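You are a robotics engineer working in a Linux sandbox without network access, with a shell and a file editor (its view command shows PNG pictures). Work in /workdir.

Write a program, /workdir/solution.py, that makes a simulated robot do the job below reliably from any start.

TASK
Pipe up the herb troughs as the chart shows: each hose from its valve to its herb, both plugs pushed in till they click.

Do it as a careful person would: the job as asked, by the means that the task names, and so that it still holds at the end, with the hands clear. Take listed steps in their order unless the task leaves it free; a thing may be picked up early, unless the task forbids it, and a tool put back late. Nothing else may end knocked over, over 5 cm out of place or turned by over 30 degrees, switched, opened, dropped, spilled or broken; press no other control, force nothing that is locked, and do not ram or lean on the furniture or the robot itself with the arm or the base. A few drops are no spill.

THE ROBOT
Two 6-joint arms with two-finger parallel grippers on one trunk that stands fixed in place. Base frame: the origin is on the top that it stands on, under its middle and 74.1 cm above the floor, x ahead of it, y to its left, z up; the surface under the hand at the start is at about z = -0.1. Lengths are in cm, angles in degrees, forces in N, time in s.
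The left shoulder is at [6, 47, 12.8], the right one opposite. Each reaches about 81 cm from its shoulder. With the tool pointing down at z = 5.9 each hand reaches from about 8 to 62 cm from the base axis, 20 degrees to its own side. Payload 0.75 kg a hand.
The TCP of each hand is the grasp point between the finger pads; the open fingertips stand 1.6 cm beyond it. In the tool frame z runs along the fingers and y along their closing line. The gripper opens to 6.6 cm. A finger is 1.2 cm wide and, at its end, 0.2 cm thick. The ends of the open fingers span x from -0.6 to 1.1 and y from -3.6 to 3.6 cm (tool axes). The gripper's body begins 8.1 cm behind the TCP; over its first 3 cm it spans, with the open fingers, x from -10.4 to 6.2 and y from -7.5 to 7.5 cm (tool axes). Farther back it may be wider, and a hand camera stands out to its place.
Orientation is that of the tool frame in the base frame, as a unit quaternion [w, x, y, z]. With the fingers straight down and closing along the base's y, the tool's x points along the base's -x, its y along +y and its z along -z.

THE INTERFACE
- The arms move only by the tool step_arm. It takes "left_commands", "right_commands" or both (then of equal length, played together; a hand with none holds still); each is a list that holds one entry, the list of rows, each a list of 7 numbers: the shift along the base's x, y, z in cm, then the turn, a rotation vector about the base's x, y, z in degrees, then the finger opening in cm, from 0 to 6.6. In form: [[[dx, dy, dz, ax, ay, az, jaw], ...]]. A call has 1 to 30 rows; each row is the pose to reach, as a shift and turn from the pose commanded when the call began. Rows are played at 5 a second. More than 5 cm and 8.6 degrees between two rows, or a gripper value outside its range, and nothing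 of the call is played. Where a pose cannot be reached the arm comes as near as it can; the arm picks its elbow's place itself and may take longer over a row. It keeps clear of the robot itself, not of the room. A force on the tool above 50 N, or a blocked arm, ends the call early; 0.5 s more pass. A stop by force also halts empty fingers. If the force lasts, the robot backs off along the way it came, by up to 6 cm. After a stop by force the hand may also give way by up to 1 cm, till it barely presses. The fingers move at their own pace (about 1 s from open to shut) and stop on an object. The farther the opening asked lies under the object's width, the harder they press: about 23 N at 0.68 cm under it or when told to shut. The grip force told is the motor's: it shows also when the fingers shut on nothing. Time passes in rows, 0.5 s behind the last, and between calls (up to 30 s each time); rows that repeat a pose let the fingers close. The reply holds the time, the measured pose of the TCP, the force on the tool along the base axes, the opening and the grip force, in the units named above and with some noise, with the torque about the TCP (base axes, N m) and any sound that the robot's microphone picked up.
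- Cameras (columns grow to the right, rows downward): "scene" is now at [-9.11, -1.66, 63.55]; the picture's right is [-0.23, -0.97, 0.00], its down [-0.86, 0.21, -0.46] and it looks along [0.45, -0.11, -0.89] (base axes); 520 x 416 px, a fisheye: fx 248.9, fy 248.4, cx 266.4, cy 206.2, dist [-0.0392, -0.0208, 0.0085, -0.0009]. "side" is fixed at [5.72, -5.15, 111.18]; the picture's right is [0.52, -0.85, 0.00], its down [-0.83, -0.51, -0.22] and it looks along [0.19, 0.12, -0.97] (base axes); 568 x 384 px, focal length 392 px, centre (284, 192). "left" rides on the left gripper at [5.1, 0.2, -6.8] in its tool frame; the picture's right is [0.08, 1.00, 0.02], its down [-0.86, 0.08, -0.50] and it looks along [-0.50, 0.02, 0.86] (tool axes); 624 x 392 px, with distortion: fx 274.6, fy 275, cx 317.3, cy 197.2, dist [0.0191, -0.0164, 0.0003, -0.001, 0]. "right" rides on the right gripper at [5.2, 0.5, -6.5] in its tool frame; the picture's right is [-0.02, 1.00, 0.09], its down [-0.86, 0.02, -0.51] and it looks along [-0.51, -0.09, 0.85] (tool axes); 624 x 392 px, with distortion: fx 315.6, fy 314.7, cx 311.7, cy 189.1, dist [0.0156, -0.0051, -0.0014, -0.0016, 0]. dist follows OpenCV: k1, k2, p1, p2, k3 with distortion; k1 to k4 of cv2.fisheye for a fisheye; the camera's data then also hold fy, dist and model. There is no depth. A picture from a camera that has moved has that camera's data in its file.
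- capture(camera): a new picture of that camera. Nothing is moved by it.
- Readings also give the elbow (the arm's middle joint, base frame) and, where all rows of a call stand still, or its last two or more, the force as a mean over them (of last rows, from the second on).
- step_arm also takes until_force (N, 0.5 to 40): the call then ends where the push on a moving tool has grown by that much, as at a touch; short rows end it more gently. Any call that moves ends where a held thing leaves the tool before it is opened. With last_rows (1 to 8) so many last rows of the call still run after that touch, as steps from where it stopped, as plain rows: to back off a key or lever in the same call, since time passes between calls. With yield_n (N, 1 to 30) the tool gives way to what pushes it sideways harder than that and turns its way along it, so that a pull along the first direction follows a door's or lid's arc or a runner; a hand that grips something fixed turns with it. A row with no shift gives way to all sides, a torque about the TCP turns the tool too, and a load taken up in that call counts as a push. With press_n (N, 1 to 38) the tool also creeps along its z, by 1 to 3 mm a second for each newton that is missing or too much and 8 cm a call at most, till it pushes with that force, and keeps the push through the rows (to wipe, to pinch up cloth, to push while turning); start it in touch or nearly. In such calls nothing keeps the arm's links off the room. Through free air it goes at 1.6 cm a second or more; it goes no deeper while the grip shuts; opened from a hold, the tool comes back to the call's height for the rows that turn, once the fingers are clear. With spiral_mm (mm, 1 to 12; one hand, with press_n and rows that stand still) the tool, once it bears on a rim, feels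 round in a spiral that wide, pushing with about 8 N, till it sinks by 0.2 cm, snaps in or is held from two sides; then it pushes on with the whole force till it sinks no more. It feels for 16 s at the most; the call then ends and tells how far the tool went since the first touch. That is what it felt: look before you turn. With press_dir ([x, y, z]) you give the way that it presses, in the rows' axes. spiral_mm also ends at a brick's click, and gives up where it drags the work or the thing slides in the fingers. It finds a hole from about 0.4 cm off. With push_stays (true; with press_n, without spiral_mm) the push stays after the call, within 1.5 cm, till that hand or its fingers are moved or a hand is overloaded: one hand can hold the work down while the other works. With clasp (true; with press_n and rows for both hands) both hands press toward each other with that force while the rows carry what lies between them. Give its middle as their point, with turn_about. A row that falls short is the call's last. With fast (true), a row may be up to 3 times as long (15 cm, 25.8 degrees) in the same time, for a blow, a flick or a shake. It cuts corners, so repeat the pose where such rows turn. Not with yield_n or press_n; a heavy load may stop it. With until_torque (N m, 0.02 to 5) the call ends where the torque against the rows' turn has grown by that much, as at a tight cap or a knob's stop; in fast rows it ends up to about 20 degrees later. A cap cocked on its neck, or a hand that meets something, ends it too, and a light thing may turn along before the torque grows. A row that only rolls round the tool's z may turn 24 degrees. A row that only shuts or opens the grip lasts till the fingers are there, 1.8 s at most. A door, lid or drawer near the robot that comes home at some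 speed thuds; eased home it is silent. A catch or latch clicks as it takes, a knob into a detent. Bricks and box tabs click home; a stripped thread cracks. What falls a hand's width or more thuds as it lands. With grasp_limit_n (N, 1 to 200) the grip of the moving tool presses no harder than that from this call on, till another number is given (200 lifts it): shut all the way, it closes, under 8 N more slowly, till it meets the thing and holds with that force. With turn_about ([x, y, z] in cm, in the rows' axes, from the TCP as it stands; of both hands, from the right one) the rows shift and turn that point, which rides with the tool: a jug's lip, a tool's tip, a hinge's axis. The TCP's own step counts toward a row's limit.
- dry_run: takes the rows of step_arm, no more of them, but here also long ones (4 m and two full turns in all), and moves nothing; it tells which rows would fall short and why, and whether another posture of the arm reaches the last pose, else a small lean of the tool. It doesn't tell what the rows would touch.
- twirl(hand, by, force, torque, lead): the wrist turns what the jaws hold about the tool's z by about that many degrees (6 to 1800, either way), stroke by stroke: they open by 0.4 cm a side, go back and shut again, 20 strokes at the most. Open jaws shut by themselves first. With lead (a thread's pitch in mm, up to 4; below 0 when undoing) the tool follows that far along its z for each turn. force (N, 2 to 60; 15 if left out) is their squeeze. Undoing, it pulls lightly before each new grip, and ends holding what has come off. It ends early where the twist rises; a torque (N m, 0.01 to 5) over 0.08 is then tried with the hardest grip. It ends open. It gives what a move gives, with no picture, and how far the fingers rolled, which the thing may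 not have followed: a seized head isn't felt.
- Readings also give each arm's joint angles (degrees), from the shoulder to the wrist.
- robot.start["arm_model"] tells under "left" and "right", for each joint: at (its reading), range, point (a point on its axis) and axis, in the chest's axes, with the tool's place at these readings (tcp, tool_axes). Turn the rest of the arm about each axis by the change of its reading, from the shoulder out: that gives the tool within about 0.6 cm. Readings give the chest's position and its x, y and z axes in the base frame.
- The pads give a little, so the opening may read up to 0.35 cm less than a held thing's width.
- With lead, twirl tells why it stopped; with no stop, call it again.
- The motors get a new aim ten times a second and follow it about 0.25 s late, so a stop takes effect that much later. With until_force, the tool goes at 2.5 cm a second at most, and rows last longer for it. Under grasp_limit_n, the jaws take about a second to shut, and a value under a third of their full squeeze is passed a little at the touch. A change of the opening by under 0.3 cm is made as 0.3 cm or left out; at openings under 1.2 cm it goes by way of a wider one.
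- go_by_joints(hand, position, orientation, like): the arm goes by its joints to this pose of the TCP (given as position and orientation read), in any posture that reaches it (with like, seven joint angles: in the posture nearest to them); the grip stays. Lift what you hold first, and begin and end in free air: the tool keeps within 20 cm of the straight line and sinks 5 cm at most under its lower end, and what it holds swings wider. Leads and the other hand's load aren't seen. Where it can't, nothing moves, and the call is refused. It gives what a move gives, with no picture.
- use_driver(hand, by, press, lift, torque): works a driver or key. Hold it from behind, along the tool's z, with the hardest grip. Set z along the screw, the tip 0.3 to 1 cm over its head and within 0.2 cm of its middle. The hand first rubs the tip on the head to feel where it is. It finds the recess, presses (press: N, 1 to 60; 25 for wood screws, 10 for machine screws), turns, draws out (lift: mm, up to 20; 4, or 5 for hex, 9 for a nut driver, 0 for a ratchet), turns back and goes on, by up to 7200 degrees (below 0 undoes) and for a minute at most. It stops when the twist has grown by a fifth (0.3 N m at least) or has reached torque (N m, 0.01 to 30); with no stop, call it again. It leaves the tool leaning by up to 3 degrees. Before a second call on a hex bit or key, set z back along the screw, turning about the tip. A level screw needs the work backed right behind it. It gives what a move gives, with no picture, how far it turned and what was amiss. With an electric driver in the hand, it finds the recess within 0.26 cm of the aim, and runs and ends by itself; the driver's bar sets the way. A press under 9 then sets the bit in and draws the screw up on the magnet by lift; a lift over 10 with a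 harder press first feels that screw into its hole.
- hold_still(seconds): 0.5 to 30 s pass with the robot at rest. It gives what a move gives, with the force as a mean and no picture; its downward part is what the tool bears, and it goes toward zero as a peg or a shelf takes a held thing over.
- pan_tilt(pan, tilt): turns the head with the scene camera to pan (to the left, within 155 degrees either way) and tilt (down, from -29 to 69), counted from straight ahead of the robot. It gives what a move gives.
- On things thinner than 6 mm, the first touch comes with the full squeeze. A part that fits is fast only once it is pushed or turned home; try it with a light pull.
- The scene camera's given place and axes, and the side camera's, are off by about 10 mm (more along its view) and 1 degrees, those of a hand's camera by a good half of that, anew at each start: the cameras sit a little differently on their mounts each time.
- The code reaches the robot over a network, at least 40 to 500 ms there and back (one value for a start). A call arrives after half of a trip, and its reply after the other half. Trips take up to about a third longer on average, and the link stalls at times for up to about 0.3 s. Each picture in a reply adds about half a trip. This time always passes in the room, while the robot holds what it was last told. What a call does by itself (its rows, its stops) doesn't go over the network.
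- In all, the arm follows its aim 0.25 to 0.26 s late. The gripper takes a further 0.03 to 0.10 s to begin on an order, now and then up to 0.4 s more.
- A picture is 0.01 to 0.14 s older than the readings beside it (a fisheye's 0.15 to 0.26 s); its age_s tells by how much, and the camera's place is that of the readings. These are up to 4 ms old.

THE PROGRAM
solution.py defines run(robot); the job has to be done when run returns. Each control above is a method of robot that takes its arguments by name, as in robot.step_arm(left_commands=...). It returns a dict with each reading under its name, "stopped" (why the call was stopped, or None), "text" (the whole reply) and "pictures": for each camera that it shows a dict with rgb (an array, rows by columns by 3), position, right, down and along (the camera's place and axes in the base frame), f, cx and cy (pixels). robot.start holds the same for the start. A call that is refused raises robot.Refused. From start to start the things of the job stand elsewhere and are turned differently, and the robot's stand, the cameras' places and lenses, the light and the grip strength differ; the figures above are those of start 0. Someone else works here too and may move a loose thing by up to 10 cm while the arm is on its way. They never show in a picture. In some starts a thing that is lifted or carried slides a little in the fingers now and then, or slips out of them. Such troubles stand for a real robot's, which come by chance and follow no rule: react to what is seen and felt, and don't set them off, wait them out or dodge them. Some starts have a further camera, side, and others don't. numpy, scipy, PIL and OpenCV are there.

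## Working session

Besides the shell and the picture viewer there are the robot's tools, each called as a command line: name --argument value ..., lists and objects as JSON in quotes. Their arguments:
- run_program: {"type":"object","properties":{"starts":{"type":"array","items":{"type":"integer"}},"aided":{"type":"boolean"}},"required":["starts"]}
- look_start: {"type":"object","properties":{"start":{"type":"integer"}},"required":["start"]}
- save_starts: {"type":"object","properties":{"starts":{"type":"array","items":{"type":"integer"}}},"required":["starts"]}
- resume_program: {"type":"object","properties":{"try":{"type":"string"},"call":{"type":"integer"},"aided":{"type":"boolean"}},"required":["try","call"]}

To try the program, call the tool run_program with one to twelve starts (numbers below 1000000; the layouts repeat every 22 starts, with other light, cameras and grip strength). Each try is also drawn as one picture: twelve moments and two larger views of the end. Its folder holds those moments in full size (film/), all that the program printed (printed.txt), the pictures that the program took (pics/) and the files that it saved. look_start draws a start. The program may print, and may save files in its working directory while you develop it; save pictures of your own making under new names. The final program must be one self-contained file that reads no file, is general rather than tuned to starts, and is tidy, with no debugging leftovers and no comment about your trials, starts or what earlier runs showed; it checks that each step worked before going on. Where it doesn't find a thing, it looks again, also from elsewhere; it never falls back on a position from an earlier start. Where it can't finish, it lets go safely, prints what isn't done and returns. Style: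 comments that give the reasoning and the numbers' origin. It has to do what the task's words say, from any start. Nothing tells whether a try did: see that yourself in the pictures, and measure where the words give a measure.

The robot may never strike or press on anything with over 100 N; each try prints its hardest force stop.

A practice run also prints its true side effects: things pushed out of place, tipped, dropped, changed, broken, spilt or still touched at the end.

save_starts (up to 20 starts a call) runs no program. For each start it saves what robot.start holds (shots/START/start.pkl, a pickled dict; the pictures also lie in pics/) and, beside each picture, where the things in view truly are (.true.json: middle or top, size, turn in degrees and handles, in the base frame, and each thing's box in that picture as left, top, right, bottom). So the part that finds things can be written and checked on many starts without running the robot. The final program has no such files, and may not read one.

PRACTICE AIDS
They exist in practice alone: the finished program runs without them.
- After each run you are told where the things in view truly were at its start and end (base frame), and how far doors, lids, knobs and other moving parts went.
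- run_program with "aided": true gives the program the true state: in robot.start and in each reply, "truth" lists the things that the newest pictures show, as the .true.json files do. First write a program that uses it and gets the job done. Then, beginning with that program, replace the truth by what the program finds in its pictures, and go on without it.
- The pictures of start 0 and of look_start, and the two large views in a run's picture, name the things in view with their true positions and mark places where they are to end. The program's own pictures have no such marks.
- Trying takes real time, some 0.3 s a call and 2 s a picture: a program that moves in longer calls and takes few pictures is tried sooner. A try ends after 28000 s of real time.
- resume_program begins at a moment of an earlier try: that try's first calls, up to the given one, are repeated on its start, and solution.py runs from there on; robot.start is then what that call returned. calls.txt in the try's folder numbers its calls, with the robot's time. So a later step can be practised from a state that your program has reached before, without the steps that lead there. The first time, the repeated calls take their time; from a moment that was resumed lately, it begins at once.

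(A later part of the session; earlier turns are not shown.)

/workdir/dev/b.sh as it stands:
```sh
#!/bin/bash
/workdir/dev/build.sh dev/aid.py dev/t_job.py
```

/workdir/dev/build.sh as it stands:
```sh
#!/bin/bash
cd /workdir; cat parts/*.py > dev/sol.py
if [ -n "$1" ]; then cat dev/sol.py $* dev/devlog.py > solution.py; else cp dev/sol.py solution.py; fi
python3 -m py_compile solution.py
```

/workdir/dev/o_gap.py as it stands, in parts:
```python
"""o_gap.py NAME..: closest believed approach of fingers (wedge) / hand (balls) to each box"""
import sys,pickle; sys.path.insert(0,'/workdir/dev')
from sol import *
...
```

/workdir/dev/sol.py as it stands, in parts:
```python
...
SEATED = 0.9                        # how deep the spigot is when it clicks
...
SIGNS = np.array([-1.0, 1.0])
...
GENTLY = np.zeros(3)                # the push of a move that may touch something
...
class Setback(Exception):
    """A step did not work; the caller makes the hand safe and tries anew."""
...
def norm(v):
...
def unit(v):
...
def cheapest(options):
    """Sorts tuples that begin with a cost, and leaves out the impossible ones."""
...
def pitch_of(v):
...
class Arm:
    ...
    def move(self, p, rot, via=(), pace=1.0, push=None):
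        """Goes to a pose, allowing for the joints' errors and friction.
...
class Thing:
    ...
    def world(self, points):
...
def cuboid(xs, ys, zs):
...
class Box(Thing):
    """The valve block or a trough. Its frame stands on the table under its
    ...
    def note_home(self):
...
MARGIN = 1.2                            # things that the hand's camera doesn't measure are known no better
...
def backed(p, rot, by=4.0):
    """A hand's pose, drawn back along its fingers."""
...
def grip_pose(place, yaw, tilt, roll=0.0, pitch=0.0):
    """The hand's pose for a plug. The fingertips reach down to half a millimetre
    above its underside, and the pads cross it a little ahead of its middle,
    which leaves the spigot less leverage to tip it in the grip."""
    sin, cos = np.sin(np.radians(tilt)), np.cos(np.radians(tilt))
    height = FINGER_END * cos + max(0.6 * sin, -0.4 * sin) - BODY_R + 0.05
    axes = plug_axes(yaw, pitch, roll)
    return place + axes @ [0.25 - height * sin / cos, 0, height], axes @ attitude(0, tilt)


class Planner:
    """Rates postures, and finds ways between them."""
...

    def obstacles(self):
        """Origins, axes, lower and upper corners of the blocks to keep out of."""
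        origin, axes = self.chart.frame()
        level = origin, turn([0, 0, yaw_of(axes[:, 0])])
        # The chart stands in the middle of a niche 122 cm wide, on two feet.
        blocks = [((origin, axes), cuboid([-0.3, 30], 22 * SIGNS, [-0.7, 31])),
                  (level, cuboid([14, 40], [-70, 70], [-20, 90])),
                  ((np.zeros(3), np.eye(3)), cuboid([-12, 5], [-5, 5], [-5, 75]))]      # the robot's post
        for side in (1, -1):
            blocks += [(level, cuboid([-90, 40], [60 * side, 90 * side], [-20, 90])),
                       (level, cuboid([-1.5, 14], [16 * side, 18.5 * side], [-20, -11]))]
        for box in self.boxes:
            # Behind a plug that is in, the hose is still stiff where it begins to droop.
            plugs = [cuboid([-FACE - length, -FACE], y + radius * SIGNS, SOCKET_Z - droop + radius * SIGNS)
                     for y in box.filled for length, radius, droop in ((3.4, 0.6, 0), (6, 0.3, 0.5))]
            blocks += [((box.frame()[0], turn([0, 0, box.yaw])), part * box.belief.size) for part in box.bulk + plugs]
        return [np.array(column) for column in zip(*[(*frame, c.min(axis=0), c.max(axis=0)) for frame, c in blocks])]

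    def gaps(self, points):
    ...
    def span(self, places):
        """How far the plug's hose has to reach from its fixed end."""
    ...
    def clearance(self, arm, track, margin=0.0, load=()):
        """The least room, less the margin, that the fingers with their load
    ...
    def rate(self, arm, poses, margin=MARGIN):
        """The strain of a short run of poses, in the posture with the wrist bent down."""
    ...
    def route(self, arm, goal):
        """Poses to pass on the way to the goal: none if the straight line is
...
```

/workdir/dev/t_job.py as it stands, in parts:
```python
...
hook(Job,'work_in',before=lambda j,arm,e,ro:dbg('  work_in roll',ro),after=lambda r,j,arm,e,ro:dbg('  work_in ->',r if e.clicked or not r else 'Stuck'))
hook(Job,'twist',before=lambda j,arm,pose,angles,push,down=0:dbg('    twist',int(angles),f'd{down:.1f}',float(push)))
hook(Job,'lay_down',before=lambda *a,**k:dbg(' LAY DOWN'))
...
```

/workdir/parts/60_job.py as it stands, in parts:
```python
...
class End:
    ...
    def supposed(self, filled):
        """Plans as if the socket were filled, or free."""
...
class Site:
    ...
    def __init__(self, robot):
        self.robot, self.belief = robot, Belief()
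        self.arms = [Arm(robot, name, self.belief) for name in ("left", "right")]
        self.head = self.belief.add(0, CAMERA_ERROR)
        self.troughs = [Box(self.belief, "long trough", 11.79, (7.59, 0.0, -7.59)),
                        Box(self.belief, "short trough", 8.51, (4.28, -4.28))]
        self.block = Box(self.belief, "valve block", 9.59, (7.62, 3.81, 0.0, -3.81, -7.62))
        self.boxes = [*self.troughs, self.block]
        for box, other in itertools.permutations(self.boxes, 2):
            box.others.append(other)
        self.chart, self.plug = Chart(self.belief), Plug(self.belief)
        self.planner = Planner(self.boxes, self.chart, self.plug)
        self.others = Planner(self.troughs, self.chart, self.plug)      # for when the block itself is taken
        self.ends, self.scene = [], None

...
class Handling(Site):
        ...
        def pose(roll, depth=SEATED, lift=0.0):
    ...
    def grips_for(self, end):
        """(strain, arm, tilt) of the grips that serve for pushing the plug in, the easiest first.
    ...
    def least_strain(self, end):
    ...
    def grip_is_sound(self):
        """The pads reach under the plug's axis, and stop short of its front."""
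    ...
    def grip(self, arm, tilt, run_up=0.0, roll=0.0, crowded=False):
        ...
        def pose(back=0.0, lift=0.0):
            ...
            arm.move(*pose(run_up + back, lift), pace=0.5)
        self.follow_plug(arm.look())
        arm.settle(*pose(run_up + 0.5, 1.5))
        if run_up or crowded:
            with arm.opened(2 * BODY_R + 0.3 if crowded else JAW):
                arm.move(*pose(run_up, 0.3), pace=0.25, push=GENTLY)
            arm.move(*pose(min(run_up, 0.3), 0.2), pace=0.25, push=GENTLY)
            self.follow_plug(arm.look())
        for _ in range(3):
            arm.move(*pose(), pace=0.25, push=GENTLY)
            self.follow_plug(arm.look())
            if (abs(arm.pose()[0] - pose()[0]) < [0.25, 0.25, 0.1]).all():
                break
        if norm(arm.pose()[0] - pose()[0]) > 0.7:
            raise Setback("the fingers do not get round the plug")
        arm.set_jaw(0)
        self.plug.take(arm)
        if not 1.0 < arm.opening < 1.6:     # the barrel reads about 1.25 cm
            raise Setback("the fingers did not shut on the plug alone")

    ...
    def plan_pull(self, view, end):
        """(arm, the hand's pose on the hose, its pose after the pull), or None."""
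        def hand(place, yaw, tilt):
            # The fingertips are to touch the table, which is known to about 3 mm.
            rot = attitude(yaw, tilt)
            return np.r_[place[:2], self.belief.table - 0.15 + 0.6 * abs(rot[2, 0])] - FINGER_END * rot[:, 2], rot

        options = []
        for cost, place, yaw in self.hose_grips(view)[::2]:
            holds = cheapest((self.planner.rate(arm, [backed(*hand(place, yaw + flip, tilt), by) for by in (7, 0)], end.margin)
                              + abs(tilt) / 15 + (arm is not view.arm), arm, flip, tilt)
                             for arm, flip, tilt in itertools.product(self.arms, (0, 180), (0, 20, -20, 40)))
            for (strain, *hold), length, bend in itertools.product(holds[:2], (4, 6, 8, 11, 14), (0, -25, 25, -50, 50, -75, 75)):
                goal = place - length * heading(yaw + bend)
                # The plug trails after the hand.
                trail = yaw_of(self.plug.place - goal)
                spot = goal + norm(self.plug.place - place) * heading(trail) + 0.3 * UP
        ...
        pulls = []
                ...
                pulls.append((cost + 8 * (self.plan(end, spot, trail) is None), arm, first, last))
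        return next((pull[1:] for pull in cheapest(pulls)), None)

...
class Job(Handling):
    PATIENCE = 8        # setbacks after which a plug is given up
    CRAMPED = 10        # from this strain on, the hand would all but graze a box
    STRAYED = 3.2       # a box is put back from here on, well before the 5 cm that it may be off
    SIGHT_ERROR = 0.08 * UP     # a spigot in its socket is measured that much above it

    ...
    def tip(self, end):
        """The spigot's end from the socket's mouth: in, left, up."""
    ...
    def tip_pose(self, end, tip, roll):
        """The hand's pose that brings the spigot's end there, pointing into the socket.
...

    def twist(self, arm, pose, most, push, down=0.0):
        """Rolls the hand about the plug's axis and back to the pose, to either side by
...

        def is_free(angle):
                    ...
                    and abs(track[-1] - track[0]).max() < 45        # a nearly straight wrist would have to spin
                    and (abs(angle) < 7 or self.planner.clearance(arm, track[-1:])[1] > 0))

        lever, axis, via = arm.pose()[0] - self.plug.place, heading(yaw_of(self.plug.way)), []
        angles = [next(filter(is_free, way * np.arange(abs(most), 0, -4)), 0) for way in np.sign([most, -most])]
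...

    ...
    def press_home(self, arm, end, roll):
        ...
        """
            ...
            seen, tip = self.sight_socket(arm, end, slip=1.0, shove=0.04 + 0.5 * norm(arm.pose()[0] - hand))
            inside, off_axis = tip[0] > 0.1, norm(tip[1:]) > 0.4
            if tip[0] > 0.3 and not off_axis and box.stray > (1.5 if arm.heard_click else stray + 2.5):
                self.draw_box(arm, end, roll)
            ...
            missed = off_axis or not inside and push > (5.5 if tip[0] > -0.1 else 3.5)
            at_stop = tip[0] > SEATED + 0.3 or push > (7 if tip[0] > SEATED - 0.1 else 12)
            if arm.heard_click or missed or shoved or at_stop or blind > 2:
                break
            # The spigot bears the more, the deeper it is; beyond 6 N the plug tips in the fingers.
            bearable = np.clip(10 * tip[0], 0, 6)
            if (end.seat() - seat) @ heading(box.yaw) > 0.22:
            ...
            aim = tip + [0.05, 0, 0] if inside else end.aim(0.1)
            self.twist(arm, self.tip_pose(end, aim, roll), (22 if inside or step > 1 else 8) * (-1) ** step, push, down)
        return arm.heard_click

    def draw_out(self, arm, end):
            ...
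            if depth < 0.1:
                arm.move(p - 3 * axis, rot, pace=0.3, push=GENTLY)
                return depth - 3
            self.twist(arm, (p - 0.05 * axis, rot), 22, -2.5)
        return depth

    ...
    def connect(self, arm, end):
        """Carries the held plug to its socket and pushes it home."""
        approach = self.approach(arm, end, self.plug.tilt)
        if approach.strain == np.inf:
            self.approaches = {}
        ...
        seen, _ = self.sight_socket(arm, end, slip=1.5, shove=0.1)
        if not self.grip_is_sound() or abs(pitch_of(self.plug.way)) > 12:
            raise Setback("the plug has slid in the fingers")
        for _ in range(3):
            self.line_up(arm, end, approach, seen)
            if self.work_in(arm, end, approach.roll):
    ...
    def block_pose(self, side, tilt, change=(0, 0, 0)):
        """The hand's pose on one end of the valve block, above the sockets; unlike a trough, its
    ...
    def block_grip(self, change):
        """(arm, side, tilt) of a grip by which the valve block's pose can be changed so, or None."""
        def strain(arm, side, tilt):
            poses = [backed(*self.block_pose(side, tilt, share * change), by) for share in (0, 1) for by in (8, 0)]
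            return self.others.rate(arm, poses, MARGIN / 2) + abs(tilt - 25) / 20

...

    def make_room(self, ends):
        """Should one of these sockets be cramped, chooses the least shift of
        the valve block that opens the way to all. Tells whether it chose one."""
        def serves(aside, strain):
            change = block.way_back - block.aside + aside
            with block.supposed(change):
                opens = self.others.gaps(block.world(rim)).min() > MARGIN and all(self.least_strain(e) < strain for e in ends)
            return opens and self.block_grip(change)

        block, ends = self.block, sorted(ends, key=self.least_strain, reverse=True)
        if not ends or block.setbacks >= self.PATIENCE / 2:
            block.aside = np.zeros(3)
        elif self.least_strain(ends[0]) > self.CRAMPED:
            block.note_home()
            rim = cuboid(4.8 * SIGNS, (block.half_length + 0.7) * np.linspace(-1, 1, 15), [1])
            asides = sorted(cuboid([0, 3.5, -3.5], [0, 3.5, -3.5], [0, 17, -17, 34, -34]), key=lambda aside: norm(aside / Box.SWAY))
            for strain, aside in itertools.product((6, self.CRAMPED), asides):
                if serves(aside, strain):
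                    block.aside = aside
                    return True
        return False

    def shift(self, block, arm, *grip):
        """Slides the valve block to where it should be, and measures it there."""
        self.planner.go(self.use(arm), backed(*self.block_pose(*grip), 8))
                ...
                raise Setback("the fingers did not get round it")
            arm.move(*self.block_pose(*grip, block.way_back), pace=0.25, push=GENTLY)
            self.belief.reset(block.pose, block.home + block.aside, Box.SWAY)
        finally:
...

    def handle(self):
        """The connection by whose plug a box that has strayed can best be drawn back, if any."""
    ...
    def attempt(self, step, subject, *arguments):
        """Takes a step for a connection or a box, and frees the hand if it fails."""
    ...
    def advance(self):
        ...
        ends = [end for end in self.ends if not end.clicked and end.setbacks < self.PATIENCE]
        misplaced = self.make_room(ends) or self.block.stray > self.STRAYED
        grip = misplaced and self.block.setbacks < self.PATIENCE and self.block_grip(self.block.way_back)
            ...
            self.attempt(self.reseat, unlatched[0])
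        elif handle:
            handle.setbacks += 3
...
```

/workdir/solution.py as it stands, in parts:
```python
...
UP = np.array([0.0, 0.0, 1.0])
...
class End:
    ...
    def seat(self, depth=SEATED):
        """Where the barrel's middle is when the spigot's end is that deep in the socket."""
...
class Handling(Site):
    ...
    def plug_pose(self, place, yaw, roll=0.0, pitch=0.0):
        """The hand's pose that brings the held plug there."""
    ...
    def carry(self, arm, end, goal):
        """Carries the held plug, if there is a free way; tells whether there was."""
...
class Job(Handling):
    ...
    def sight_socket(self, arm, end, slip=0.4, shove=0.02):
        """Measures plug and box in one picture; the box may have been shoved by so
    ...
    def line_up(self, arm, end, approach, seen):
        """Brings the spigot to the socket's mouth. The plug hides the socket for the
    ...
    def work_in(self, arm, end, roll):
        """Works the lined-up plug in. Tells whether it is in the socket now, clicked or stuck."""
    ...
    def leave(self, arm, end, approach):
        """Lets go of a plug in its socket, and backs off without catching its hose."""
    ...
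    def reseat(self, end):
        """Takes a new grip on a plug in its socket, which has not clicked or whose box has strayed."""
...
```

View /workdir/view/a.png

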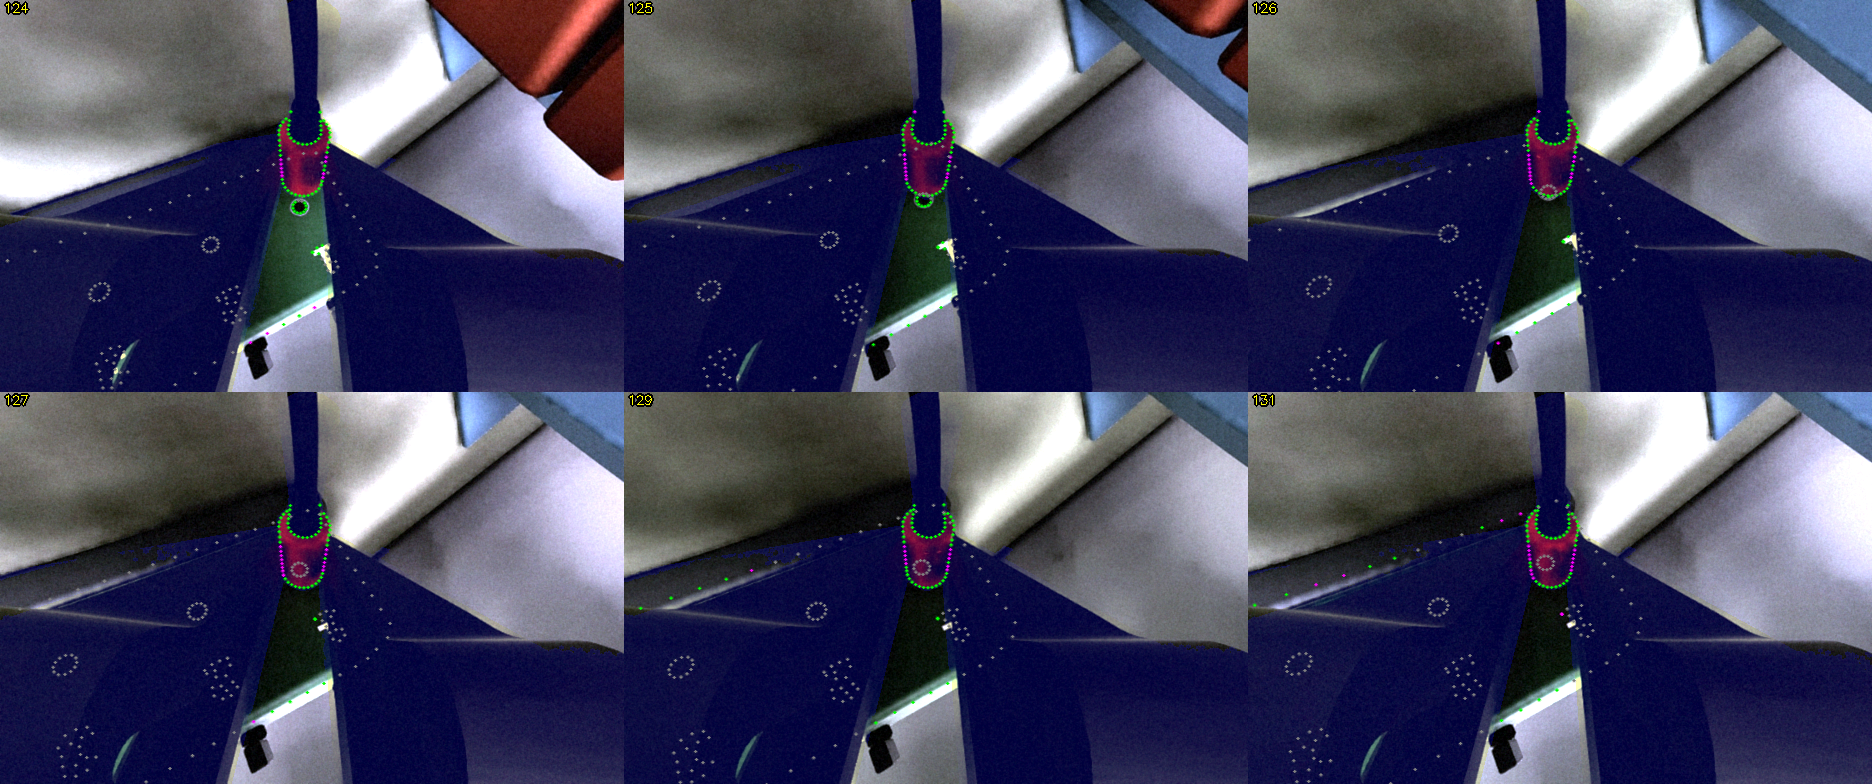

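```bash
cd /workdir; python3 - <<'E'
import sys; sys.path.insert(0,'/workdir/dev'); from ed import *
sub(50,'[0.25 - height * sin / cos, 0, height]','[0.15 - height * sin / cos, 0, height]')
sub(50,'''    def obstacles(self):''','''    def without(self, box):
        return Planner(box.others, self.chart, self.plug)

    def obstacles(self):''')
sub(60,'''        self.others = Planner(self.troughs, self.chart, self.plug)      # for when the block itself is taken
''','')
sub(60,'self.others.rate(arm, poses, MARGIN / 2)','self.planner.without(self.block).rate(arm, poses, MARGIN / 2)')
span(60,'    def make_room(','    def shift(','''    def make_room(self, ends):
        """Should one of these sockets be cramped, chooses the least shift of
        the valve block that opens the way to all. Tells whether it chose one."""
        def serves(aside, strain):
            change = block.way_back - block.aside + aside
            with block.supposed(change):
                opens = (self.planner.without(block).gaps(block.world(rim)).min() > MARGIN
                         and all(self.least_strain(end) < strain for end in ends))
            return opens and self.block_grip(change)

        block, ends = self.block, sorted(ends, key=self.least_strain, reverse=True)
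        # At a strain of 10 the hand all but grazes a box. A shift that fell short is made good sooner.
        cramped = 7.5 if block.aside.any() else 10
        if self.least_strain(ends[0]) > cramped and block.setbacks < self.PATIENCE / 2:
            block.note_home()
            rim = cuboid(4.8 * SIGNS, (block.half_length + 0.7) * np.linspace(-1, 1, 15), [1])
            asides = sorted(cuboid([0, 3.5, -3.5], [0, 3.5, -3.5], [0, 17, -17, 34, -34]), key=lambda aside: norm(aside / Box.SWAY))
            for strain, aside in itertools.product((4.5, 6, cramped), asides):
                if serves(aside, strain):
                    block.aside = aside
                    return True
        return False

''')
sub(60,'''            arm.move(*self.block_pose(*grip, block.way_back), pace=0.25, push=GENTLY)
''','''            goal = self.block_pose(*grip, block.way_back)
            arm.move(*goal, pace=0.25, push=GENTLY)
            lag = (goal[0] - arm.pose()[0]) * [1, 1, 0]
            arm.move(goal[0] + min(norm(lag), 1.5) * unit(lag), goal[1], pace=0.25, push=GENTLY)
''')
sub(60,'''    def handle(self):''','''    def place_block(self, ends):
        """Shifts the valve block if that opens the way to these sockets, or
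        back when it has strayed or none is left. Tells whether it tried."""
        block = self.block
        block.aside = block.aside * bool(ends)
        misplaced = ends and self.make_room(ends) or block.stray > self.STRAYED
        grip = misplaced and block.setbacks < self.PATIENCE and self.block_grip(block.way_back)
        if grip:
            block.setbacks += 0.7
            self.attempt(self.shift, block, *grip)
            block.aside = block.aside - block.way_back      # there it is to stay for now
        return bool(grip)

    def handle(self):''')
span(60,'''        misplaced = self.make_room(ends) or self.block.stray''','''        elif handle:''','''        if self.place_block(ends):
            return True
        handle, unlatched = self.handle(), [end for end in ends if end.filled]
        reachable = [end for end in ends if self.grips_for(end)]
        if unlatched:
            self.attempt(self.reseat, unlatched[0])
''')
sub(60,'''    CRAMPED = 10        # from this strain on, the hand would all but graze a box
''','')
# twisting keeps clear of the other boxes
sub(60,'def twist(self, arm, pose, most, push, down=0.0):','def twist(self, arm, box, pose, most, push, down=0.0):')
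sub(60,'''                    and (abs(angle) < 7 or self.planner.clearance(arm, track[-1:])[1] > 0))
''','''                    and (abs(angle) < 7 or self.planner.clearance(arm, track[-1:])[1] > 0
                         and min(self.planner.without(box).clearance(arm, track[-1:], MARGIN / 2)) > 0))
''')
sub(60,'self.twist(arm, self.tip_pose(end, aim, roll)','self.twist(arm, box, self.tip_pose(end, aim, roll)')
sub(60,'self.twist(arm, (p - 0.05 * axis, rot)','self.twist(arm, end.box, (p - 0.05 * axis, rot)')
sub('/workdir/dev/t_job.py','lambda j,arm,pose,angles,push,down=0','lambda j,arm,box,pose,angles,push,down=0')
sub(60,'''                arm.move(p - 3 * axis, rot, pace=0.3, push=GENTLY)
                return depth - 3
''','''                arm.move(p - max(depth + 1.5, 0.5) * axis, rot, pace=0.3, push=GENTLY)
                break
''')
sub(60,'''            inside, off_axis = tip[0] > 0.1, norm(tip[1:]) > 0.4
''','''            # The deeper the plug, the more of the box the fingers hide, and the vaguer the measure.
            inside, off_axis = tip[0] > 0.1, norm(tip[1:]) > 0.4 + 0.4 * max(tip[0], 0)
''')
sub(60,'at_stop = tip[0] > SEATED + 0.3 or','at_stop = tip[0] > SEATED + 0.8 or')
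sub(60,'''beyond 6 N the plug tips in the fingers.
            bearable = np.clip(10 * tip[0], 0, 6)''','''beyond 3.5 N the plug tips in the fingers and jams.
            bearable = np.clip(10 * tip[0], 0, 3.5)''')
sub(60,'''        if not self.grip_is_sound() or abs(pitch_of(self.plug.way)) > 12:
            raise Setback("the plug has slid in the fingers")
        for _ in range(3):
''','''        for _ in range(3):
            if not self.grip_is_sound() or abs(self.plug.tilt - tilt) > 12 or self.approach(arm, end, self.plug.tilt).strain == np.inf:
                raise Setback("the plug has slid in the fingers")
''')
sub(60,'''        approach = self.approach(arm, end, self.plug.tilt)
        if approach.strain == np.inf:''','''        tilt = self.plug.tilt
        approach = self.approach(arm, end, tilt)
        if approach.strain == np.inf:''')
sub(60,'''        return next((pull[1:] for pull in cheapest(pulls)), None)''','''        return next(((arm, first, last) for _, arm, first, last in cheapest(pulls)
                     if self.planner.route(arm, backed(*first, 7)) is not None), None)''')
E
grep -n "self.approach(arm, end, self.plug.tilt)" parts/60_job.py; grep -h -E "CONNECT|^ *[0-9]+ +[0-9]+ +gripped" runs/048_start{81,107}/dbg.txt | grep CONNECT | cut -c1-110
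```

```text
734:            if not self.grip_is_sound() or abs(self.plug.tilt - tilt) > 12 or self.approach(arm, end, self.plug.tilt).strain == np.inf:
  94   177  CONNECT the yellow plug at the valve block 3.81 [  0.11 -10.    -4.     3.  ]
 219   407  CONNECT the yellow plug at the long trough 7.59 [ 0.01  0.   -4.    3.  ]
 272   496  CONNECT the blue plug at the short trough 4.28 [  0.11 -10.    -4.     3.  ]
 335   620  CONNECT the blue plug at the valve block 0.00 [  1.31 -10.    -4.     3.  ]
 399   738  CONNECT the red plug at the valve block 7.62 [ 0.  0. -4.  3.]
 474   880  CONNECT the red plug at the short trough -4.28 [  3.19 -20.    -2.3    2.  ]
 540  1009  CONNECT the orange plug at the long trough -7.59 [ 0.  0. -4.  3.]
 593  1113  CONNECT the orange plug at the valve block -7.62 [  2.93 -30.    -4.     3.  ]
 667  1235  CONNECT the white plug at the long trough 0.00 [ 0.09  0.   -4.    3.  ]
 836  1541  CONNECT the white plug at the valve block -3.81 [  2.37 -10.    -4.     3.  ]
 128   284  CONNECT the blue plug at the valve block 0.00 [  0.28 -10.    -4.     3.  ]
 202   449  CONNECT the blue plug at the short trough 4.28 [ 0.04  0.   -4.    3.  ]
 281   612  CONNECT the red plug at the short trough -4.28 [ 0.  0. -4.  3.]
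 394   854  CONNECT the red plug at the valve block 7.62 [  0.44 -10.    -4.     3.  ]
 467  1013  CONNECT the orange plug at the valve block -7.62 [inf  0.  0.  0.]
 520  1140  CONNECT the yellow plug at the valve block 3.81 [ 1.02  0.   -4.    3.  ]
 588  1297  CONNECT the yellow plug at the long trough 7.59 [ 0.  0. -4.  3.]
 650  1425  CONNECT the orange plug at the long trough -7.59 [ 0.04  0.   -4.    3.  ]
 723  1590  CONNECT the orange plug at the valve block -7.62 [  1.28 -20.    -4.     3.  ]
 777  1704  CONNECT the white plug at the long trough 0.00 [ 0.  0. -4.  3.]
 843  1844  CONNECT the white plug at the valve block -3.81 [  1.31 -10.    -4.     3.  ]
```

```bash
cd /workdir; ls runs | tail -1; grep -n "def connect" -A24 parts/60_job.py; grep -n "def draw_out" -A16 parts/60_job.py; grep -n "def place_block" -A14 parts/60_job.py; grep -n "def advance" -A24 parts/60_job.py
```

```text
048_start93
722:    def connect(self, arm, end):
723-        """Carries the held plug to its socket and pushes it home."""
724-        tilt = self.plug.tilt
725-        approach = self.approach(arm, end, tilt)
726-        if approach.strain == np.inf:
727-            self.approaches = {}
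728-            raise Setback("the socket cannot be reached with this grip")
729-        goal = self.plug_pose(end.seat(approach.standoff) + approach.lift * UP, end.box.yaw, approach.roll)
730-        if not self.carry(arm, end, goal):
731-            raise Setback("there is no free way to the socket")
732-        seen, _ = self.sight_socket(arm, end, slip=1.5, shove=0.1)
733-        for _ in range(3):
734-            if not self.grip_is_sound() or abs(self.plug.tilt - tilt) > 12 or self.approach(arm, end, self.plug.tilt).strain == np.inf:
735-                raise Setback("the plug has slid in the fingers")
736-            self.line_up(arm, end, approach, seen)
737-            if self.work_in(arm, end, approach.roll):
738-                return self.leave(arm, end, approach)
739-            end.misses += 1
740-        raise Setback("the plug does not go in")
741-
742-    def reseat(self, end):
743-        """Takes a new grip on a plug in its socket, which has not clicked or whose box has strayed."""
744-        if self.measure_depth(end) is None:
745-            end.filled = end.clicked
746-            raise Setback("the plug is not to be seen in its socket")
686:    def draw_out(self, arm, end):
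687-        """Twists the plug out again, since a plain pull would drag the box along.
688-        Returns how deep it still is."""
689-        p = arm.pose()[0]
690-        for _ in range(12):
691-            depth = self.sight_socket(arm, end, slip=1.0, shove=0.1 + 0.5 * norm(arm.pose()[0] - p))[1][0]
692-            (p, rot), axis = arm.pose(), heading(end.box.yaw)
693-            if depth < 0.1:
694-                arm.move(p - max(depth + 1.5, 0.5) * axis, rot, pace=0.3, push=GENTLY)
695-                break
696-            self.twist(arm, end.box, (p - 0.05 * axis, rot), 22, -2.5)
697-        return depth
698-
699-    def work_in(self, arm, end, roll):
700-        """Works the lined-up plug in. Tells whether it is in the socket now, clicked or stuck."""
701-        arm.heard_click, end.filled = end.clicked, False    # for planning, its own plug is no obstacle
702-        end.box.note_home()
820:    def place_block(self, ends):
821-        """Shifts the valve block if that opens the way to these sockets, or
822-        back when it has strayed or none is left. Tells whether it tried."""
823-        block = self.block
824-        block.aside = block.aside * bool(ends)
825-        misplaced = ends and self.make_room(ends) or block.stray > self.STRAYED
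826-        grip = misplaced and block.setbacks < self.PATIENCE and self.block_grip(block.way_back)
827-        if grip:
828-            block.setbacks += 0.7
829-            self.attempt(self.shift, block, *grip)
830-            block.aside = block.aside - block.way_back      # there it is to stay for now
831-        return bool(grip)
832-
833-    def handle(self):
834-        """The connection by whose plug a box that has strayed can best be drawn back, if any."""
932:    def advance(self):
933-        """Takes the next step; tells whether there was one left."""
934-        self.look_over()
935-        ends = [end for end in self.ends if not end.clicked and end.setbacks < self.PATIENCE]
936-        if self.place_block(ends):
937-            return True
938-        handle, unlatched = self.handle(), [end for end in ends if end.filled]
939-        reachable = [end for end in ends if self.grips_for(end)]
940-        if unlatched:
941-            self.attempt(self.reseat, unlatched[0])
942-        elif handle:
943-            handle.setbacks += 3
944-            self.attempt(self.reseat, handle)
945-        elif reachable:
946-            self.attempt(self.fetch, *self.next_step(reachable))
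947-        elif ends:
948-            print(f"{ends[0]}: the socket cannot be reached")
949-            ends[0].setbacks = self.PATIENCE
950-        else:
951-            return False
952-        return True
953-
954-    def work(self):
955-        """Connects plug after plug, until a last look finds nothing more to do."""
956-        for _ in range(70):
```

```bash
cd /workdir; python3 - <<'E'
import sys; sys.path.insert(0,'/workdir/dev'); from ed import *
span(60,'    def connect(','    def reseat(','''    def held_approach(self, arm, end):
        """The way to the socket for the plug as it now sits in the fingers."""
        approach = self.approach(arm, end, self.plug.tilt)
        if approach.strain == np.inf:
            self.approaches = {}
            raise Setback("the socket cannot be reached with this grip")
        return approach

    def connect(self, arm, end):
        """Carries the held plug to its socket and pushes it home."""
        tilt, approach = self.plug.tilt, self.held_approach(arm, end)
        goal = self.plug_pose(end.seat(approach.standoff) + approach.lift * UP, end.box.yaw, approach.roll)
        if not self.carry(arm, end, goal):
            raise Setback("there is no free way to the socket")
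        seen, _ = self.sight_socket(arm, end, slip=1.5, shove=0.1)
        for _ in range(3):
            if not self.grip_is_sound() or abs(self.plug.tilt - tilt) > 12:
                raise Setback("the plug has slid in the fingers")
            self.line_up(arm, end, approach, seen)
            if self.work_in(arm, end, approach.roll):
                return self.leave(arm, end, approach)
            end.misses += 1
            approach = self.held_approach(arm, end)
        raise Setback("the plug does not go in")

''')
sub(60,'for _ in range(70):','for _ in range(50):     # mostly 12 to 20 steps are needed')
E
dev/build.sh; cd dev; python3 -m pyflakes ../solution.py 2>&1 | head; (python3 smoke.py 2>&1 | tail -1; python3 o_room2.py 17 ) > /tmp/o1.txt 2>&1 & cd /workdir/dev; sleep 2; ./b.sh; python3 smoke2.py 048_start81 60 2>&1 | tail -3; wait; cat /tmp/o1.txt; grep -v -E " fit |moveerr|sight" ../view/dbg.txt | cut -c1-160 | tail -22
```

```text
python3.13: No module named pyflakes
(<sol.End object at 0x7fcad06127b0>, array([ 31.94, -27.28,   0.36]), <sol.Arm object at 0x7fcad060f2f0>)
17 [-3.5  0.  34. ] 55
  grip ('right', np.float64(-1.0), 25)
   wv:2.8l42/-10(8) wl:1.5r35/-10(1) bv:2.4l42/0(6) bs:1.8l28/0(1) rv:2.8l35/20(4) rs:1.8l28/0(1) yv:2.4l35/0(4) yl:1.6r35/-10(1) ov:4.3r42/-10(2) ol:1.7r28/-10(1)
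 118   221     twist 22 d0.0 2.00
 121   229     twist -22 d0.0 2.00
 124   237     twist 22 d0.0 2.00
 127   245     twist -22 d0.0 2.50
 130   253     twist 22 d0.0 2.50
 133   261     twist -22 d0.0 2.50
 134   268    heard snap
 136   269   work_in -> True
 142   271 CANDS p48 yl(43,1,30) ol(37,-30,50) ov(34,-30,20) rv(25,23,30) rs(21,34,30) bs(35,29,0) bv(36,19,10) wv(31,-6,20) wl(34,-15,30)
 142   271 FETCH the yellow plug at the long trough [42.8   1.13  0.31]
 146   292  WAY yellow p49 [0.12 2.5  5.5  0.  ]
 150   298  PULL p50 the yellow plug at the long trough ('right', array([35.07, -3.36,  0.95]), array([29.68, -5.98,  0.95]))
 156   317    shut 0.40
 167   332 CANDS p51 yl(41,-8,-10) bs(35,29,0) bv(36,19,10) rv(25,23,30) rs(21,34,30) wv(32,-8,10) ol(37,-30,50) ov(34,-30,20) wl(34,-15,30)
 167   332 FETCH the yellow plug at the long trough [41.03 -8.27  0.3 ]
 169   336  WAY yellow p52 [0. 0. 0. 0.]
 173   343  PULL p53 the yellow plug at the long trough ('right', array([35.08, -7.32,  1.05]), array([26.6 , -0.24,  1.05]))
 180   366    shut 0.42
 195   388 CANDS p54 yl(33,-6,-40) bs(35,29,0) bv(36,19,10) ol(37,-30,50) rv(25,23,30) ov(34,-30,20) rs(21,34,30) wv(32,-8,10) wl(34,-15,30)
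 195   388 FETCH the yellow plug at the long trough [32.58 -6.15  0.3 ]
 197   392  WAY yellow p55 [0.   0.   2.25 0.  ]
 197   392 PICK right yellow [ 33.15  -6.27   0.79 -33.65   2.33] 0.00 28
```

```bash
cd /workdir; ls runs | tail -1; grep -c -E "Traceback|hookerr" view/dbg.txt; grep CHECK view/dbg.txt | cut -c1-140; dev/b.sh; rm -rf dev/parts_049; cp -r parts dev/parts_049; wc -c solution.py; grep -c held_approach solution.py
```

```text
048_start93
0
  50    68 CHECK shift [  0.   -3.5 -17. ] [  0.   -3.5 -17. ] left 1.00 25
  75   140 CHECK shifted [-0.26 -1.3  -0.95] err [ 0.09 -0.75 -0.33 -0.99] size 0.984/0.977
122793 solution.py
3
```

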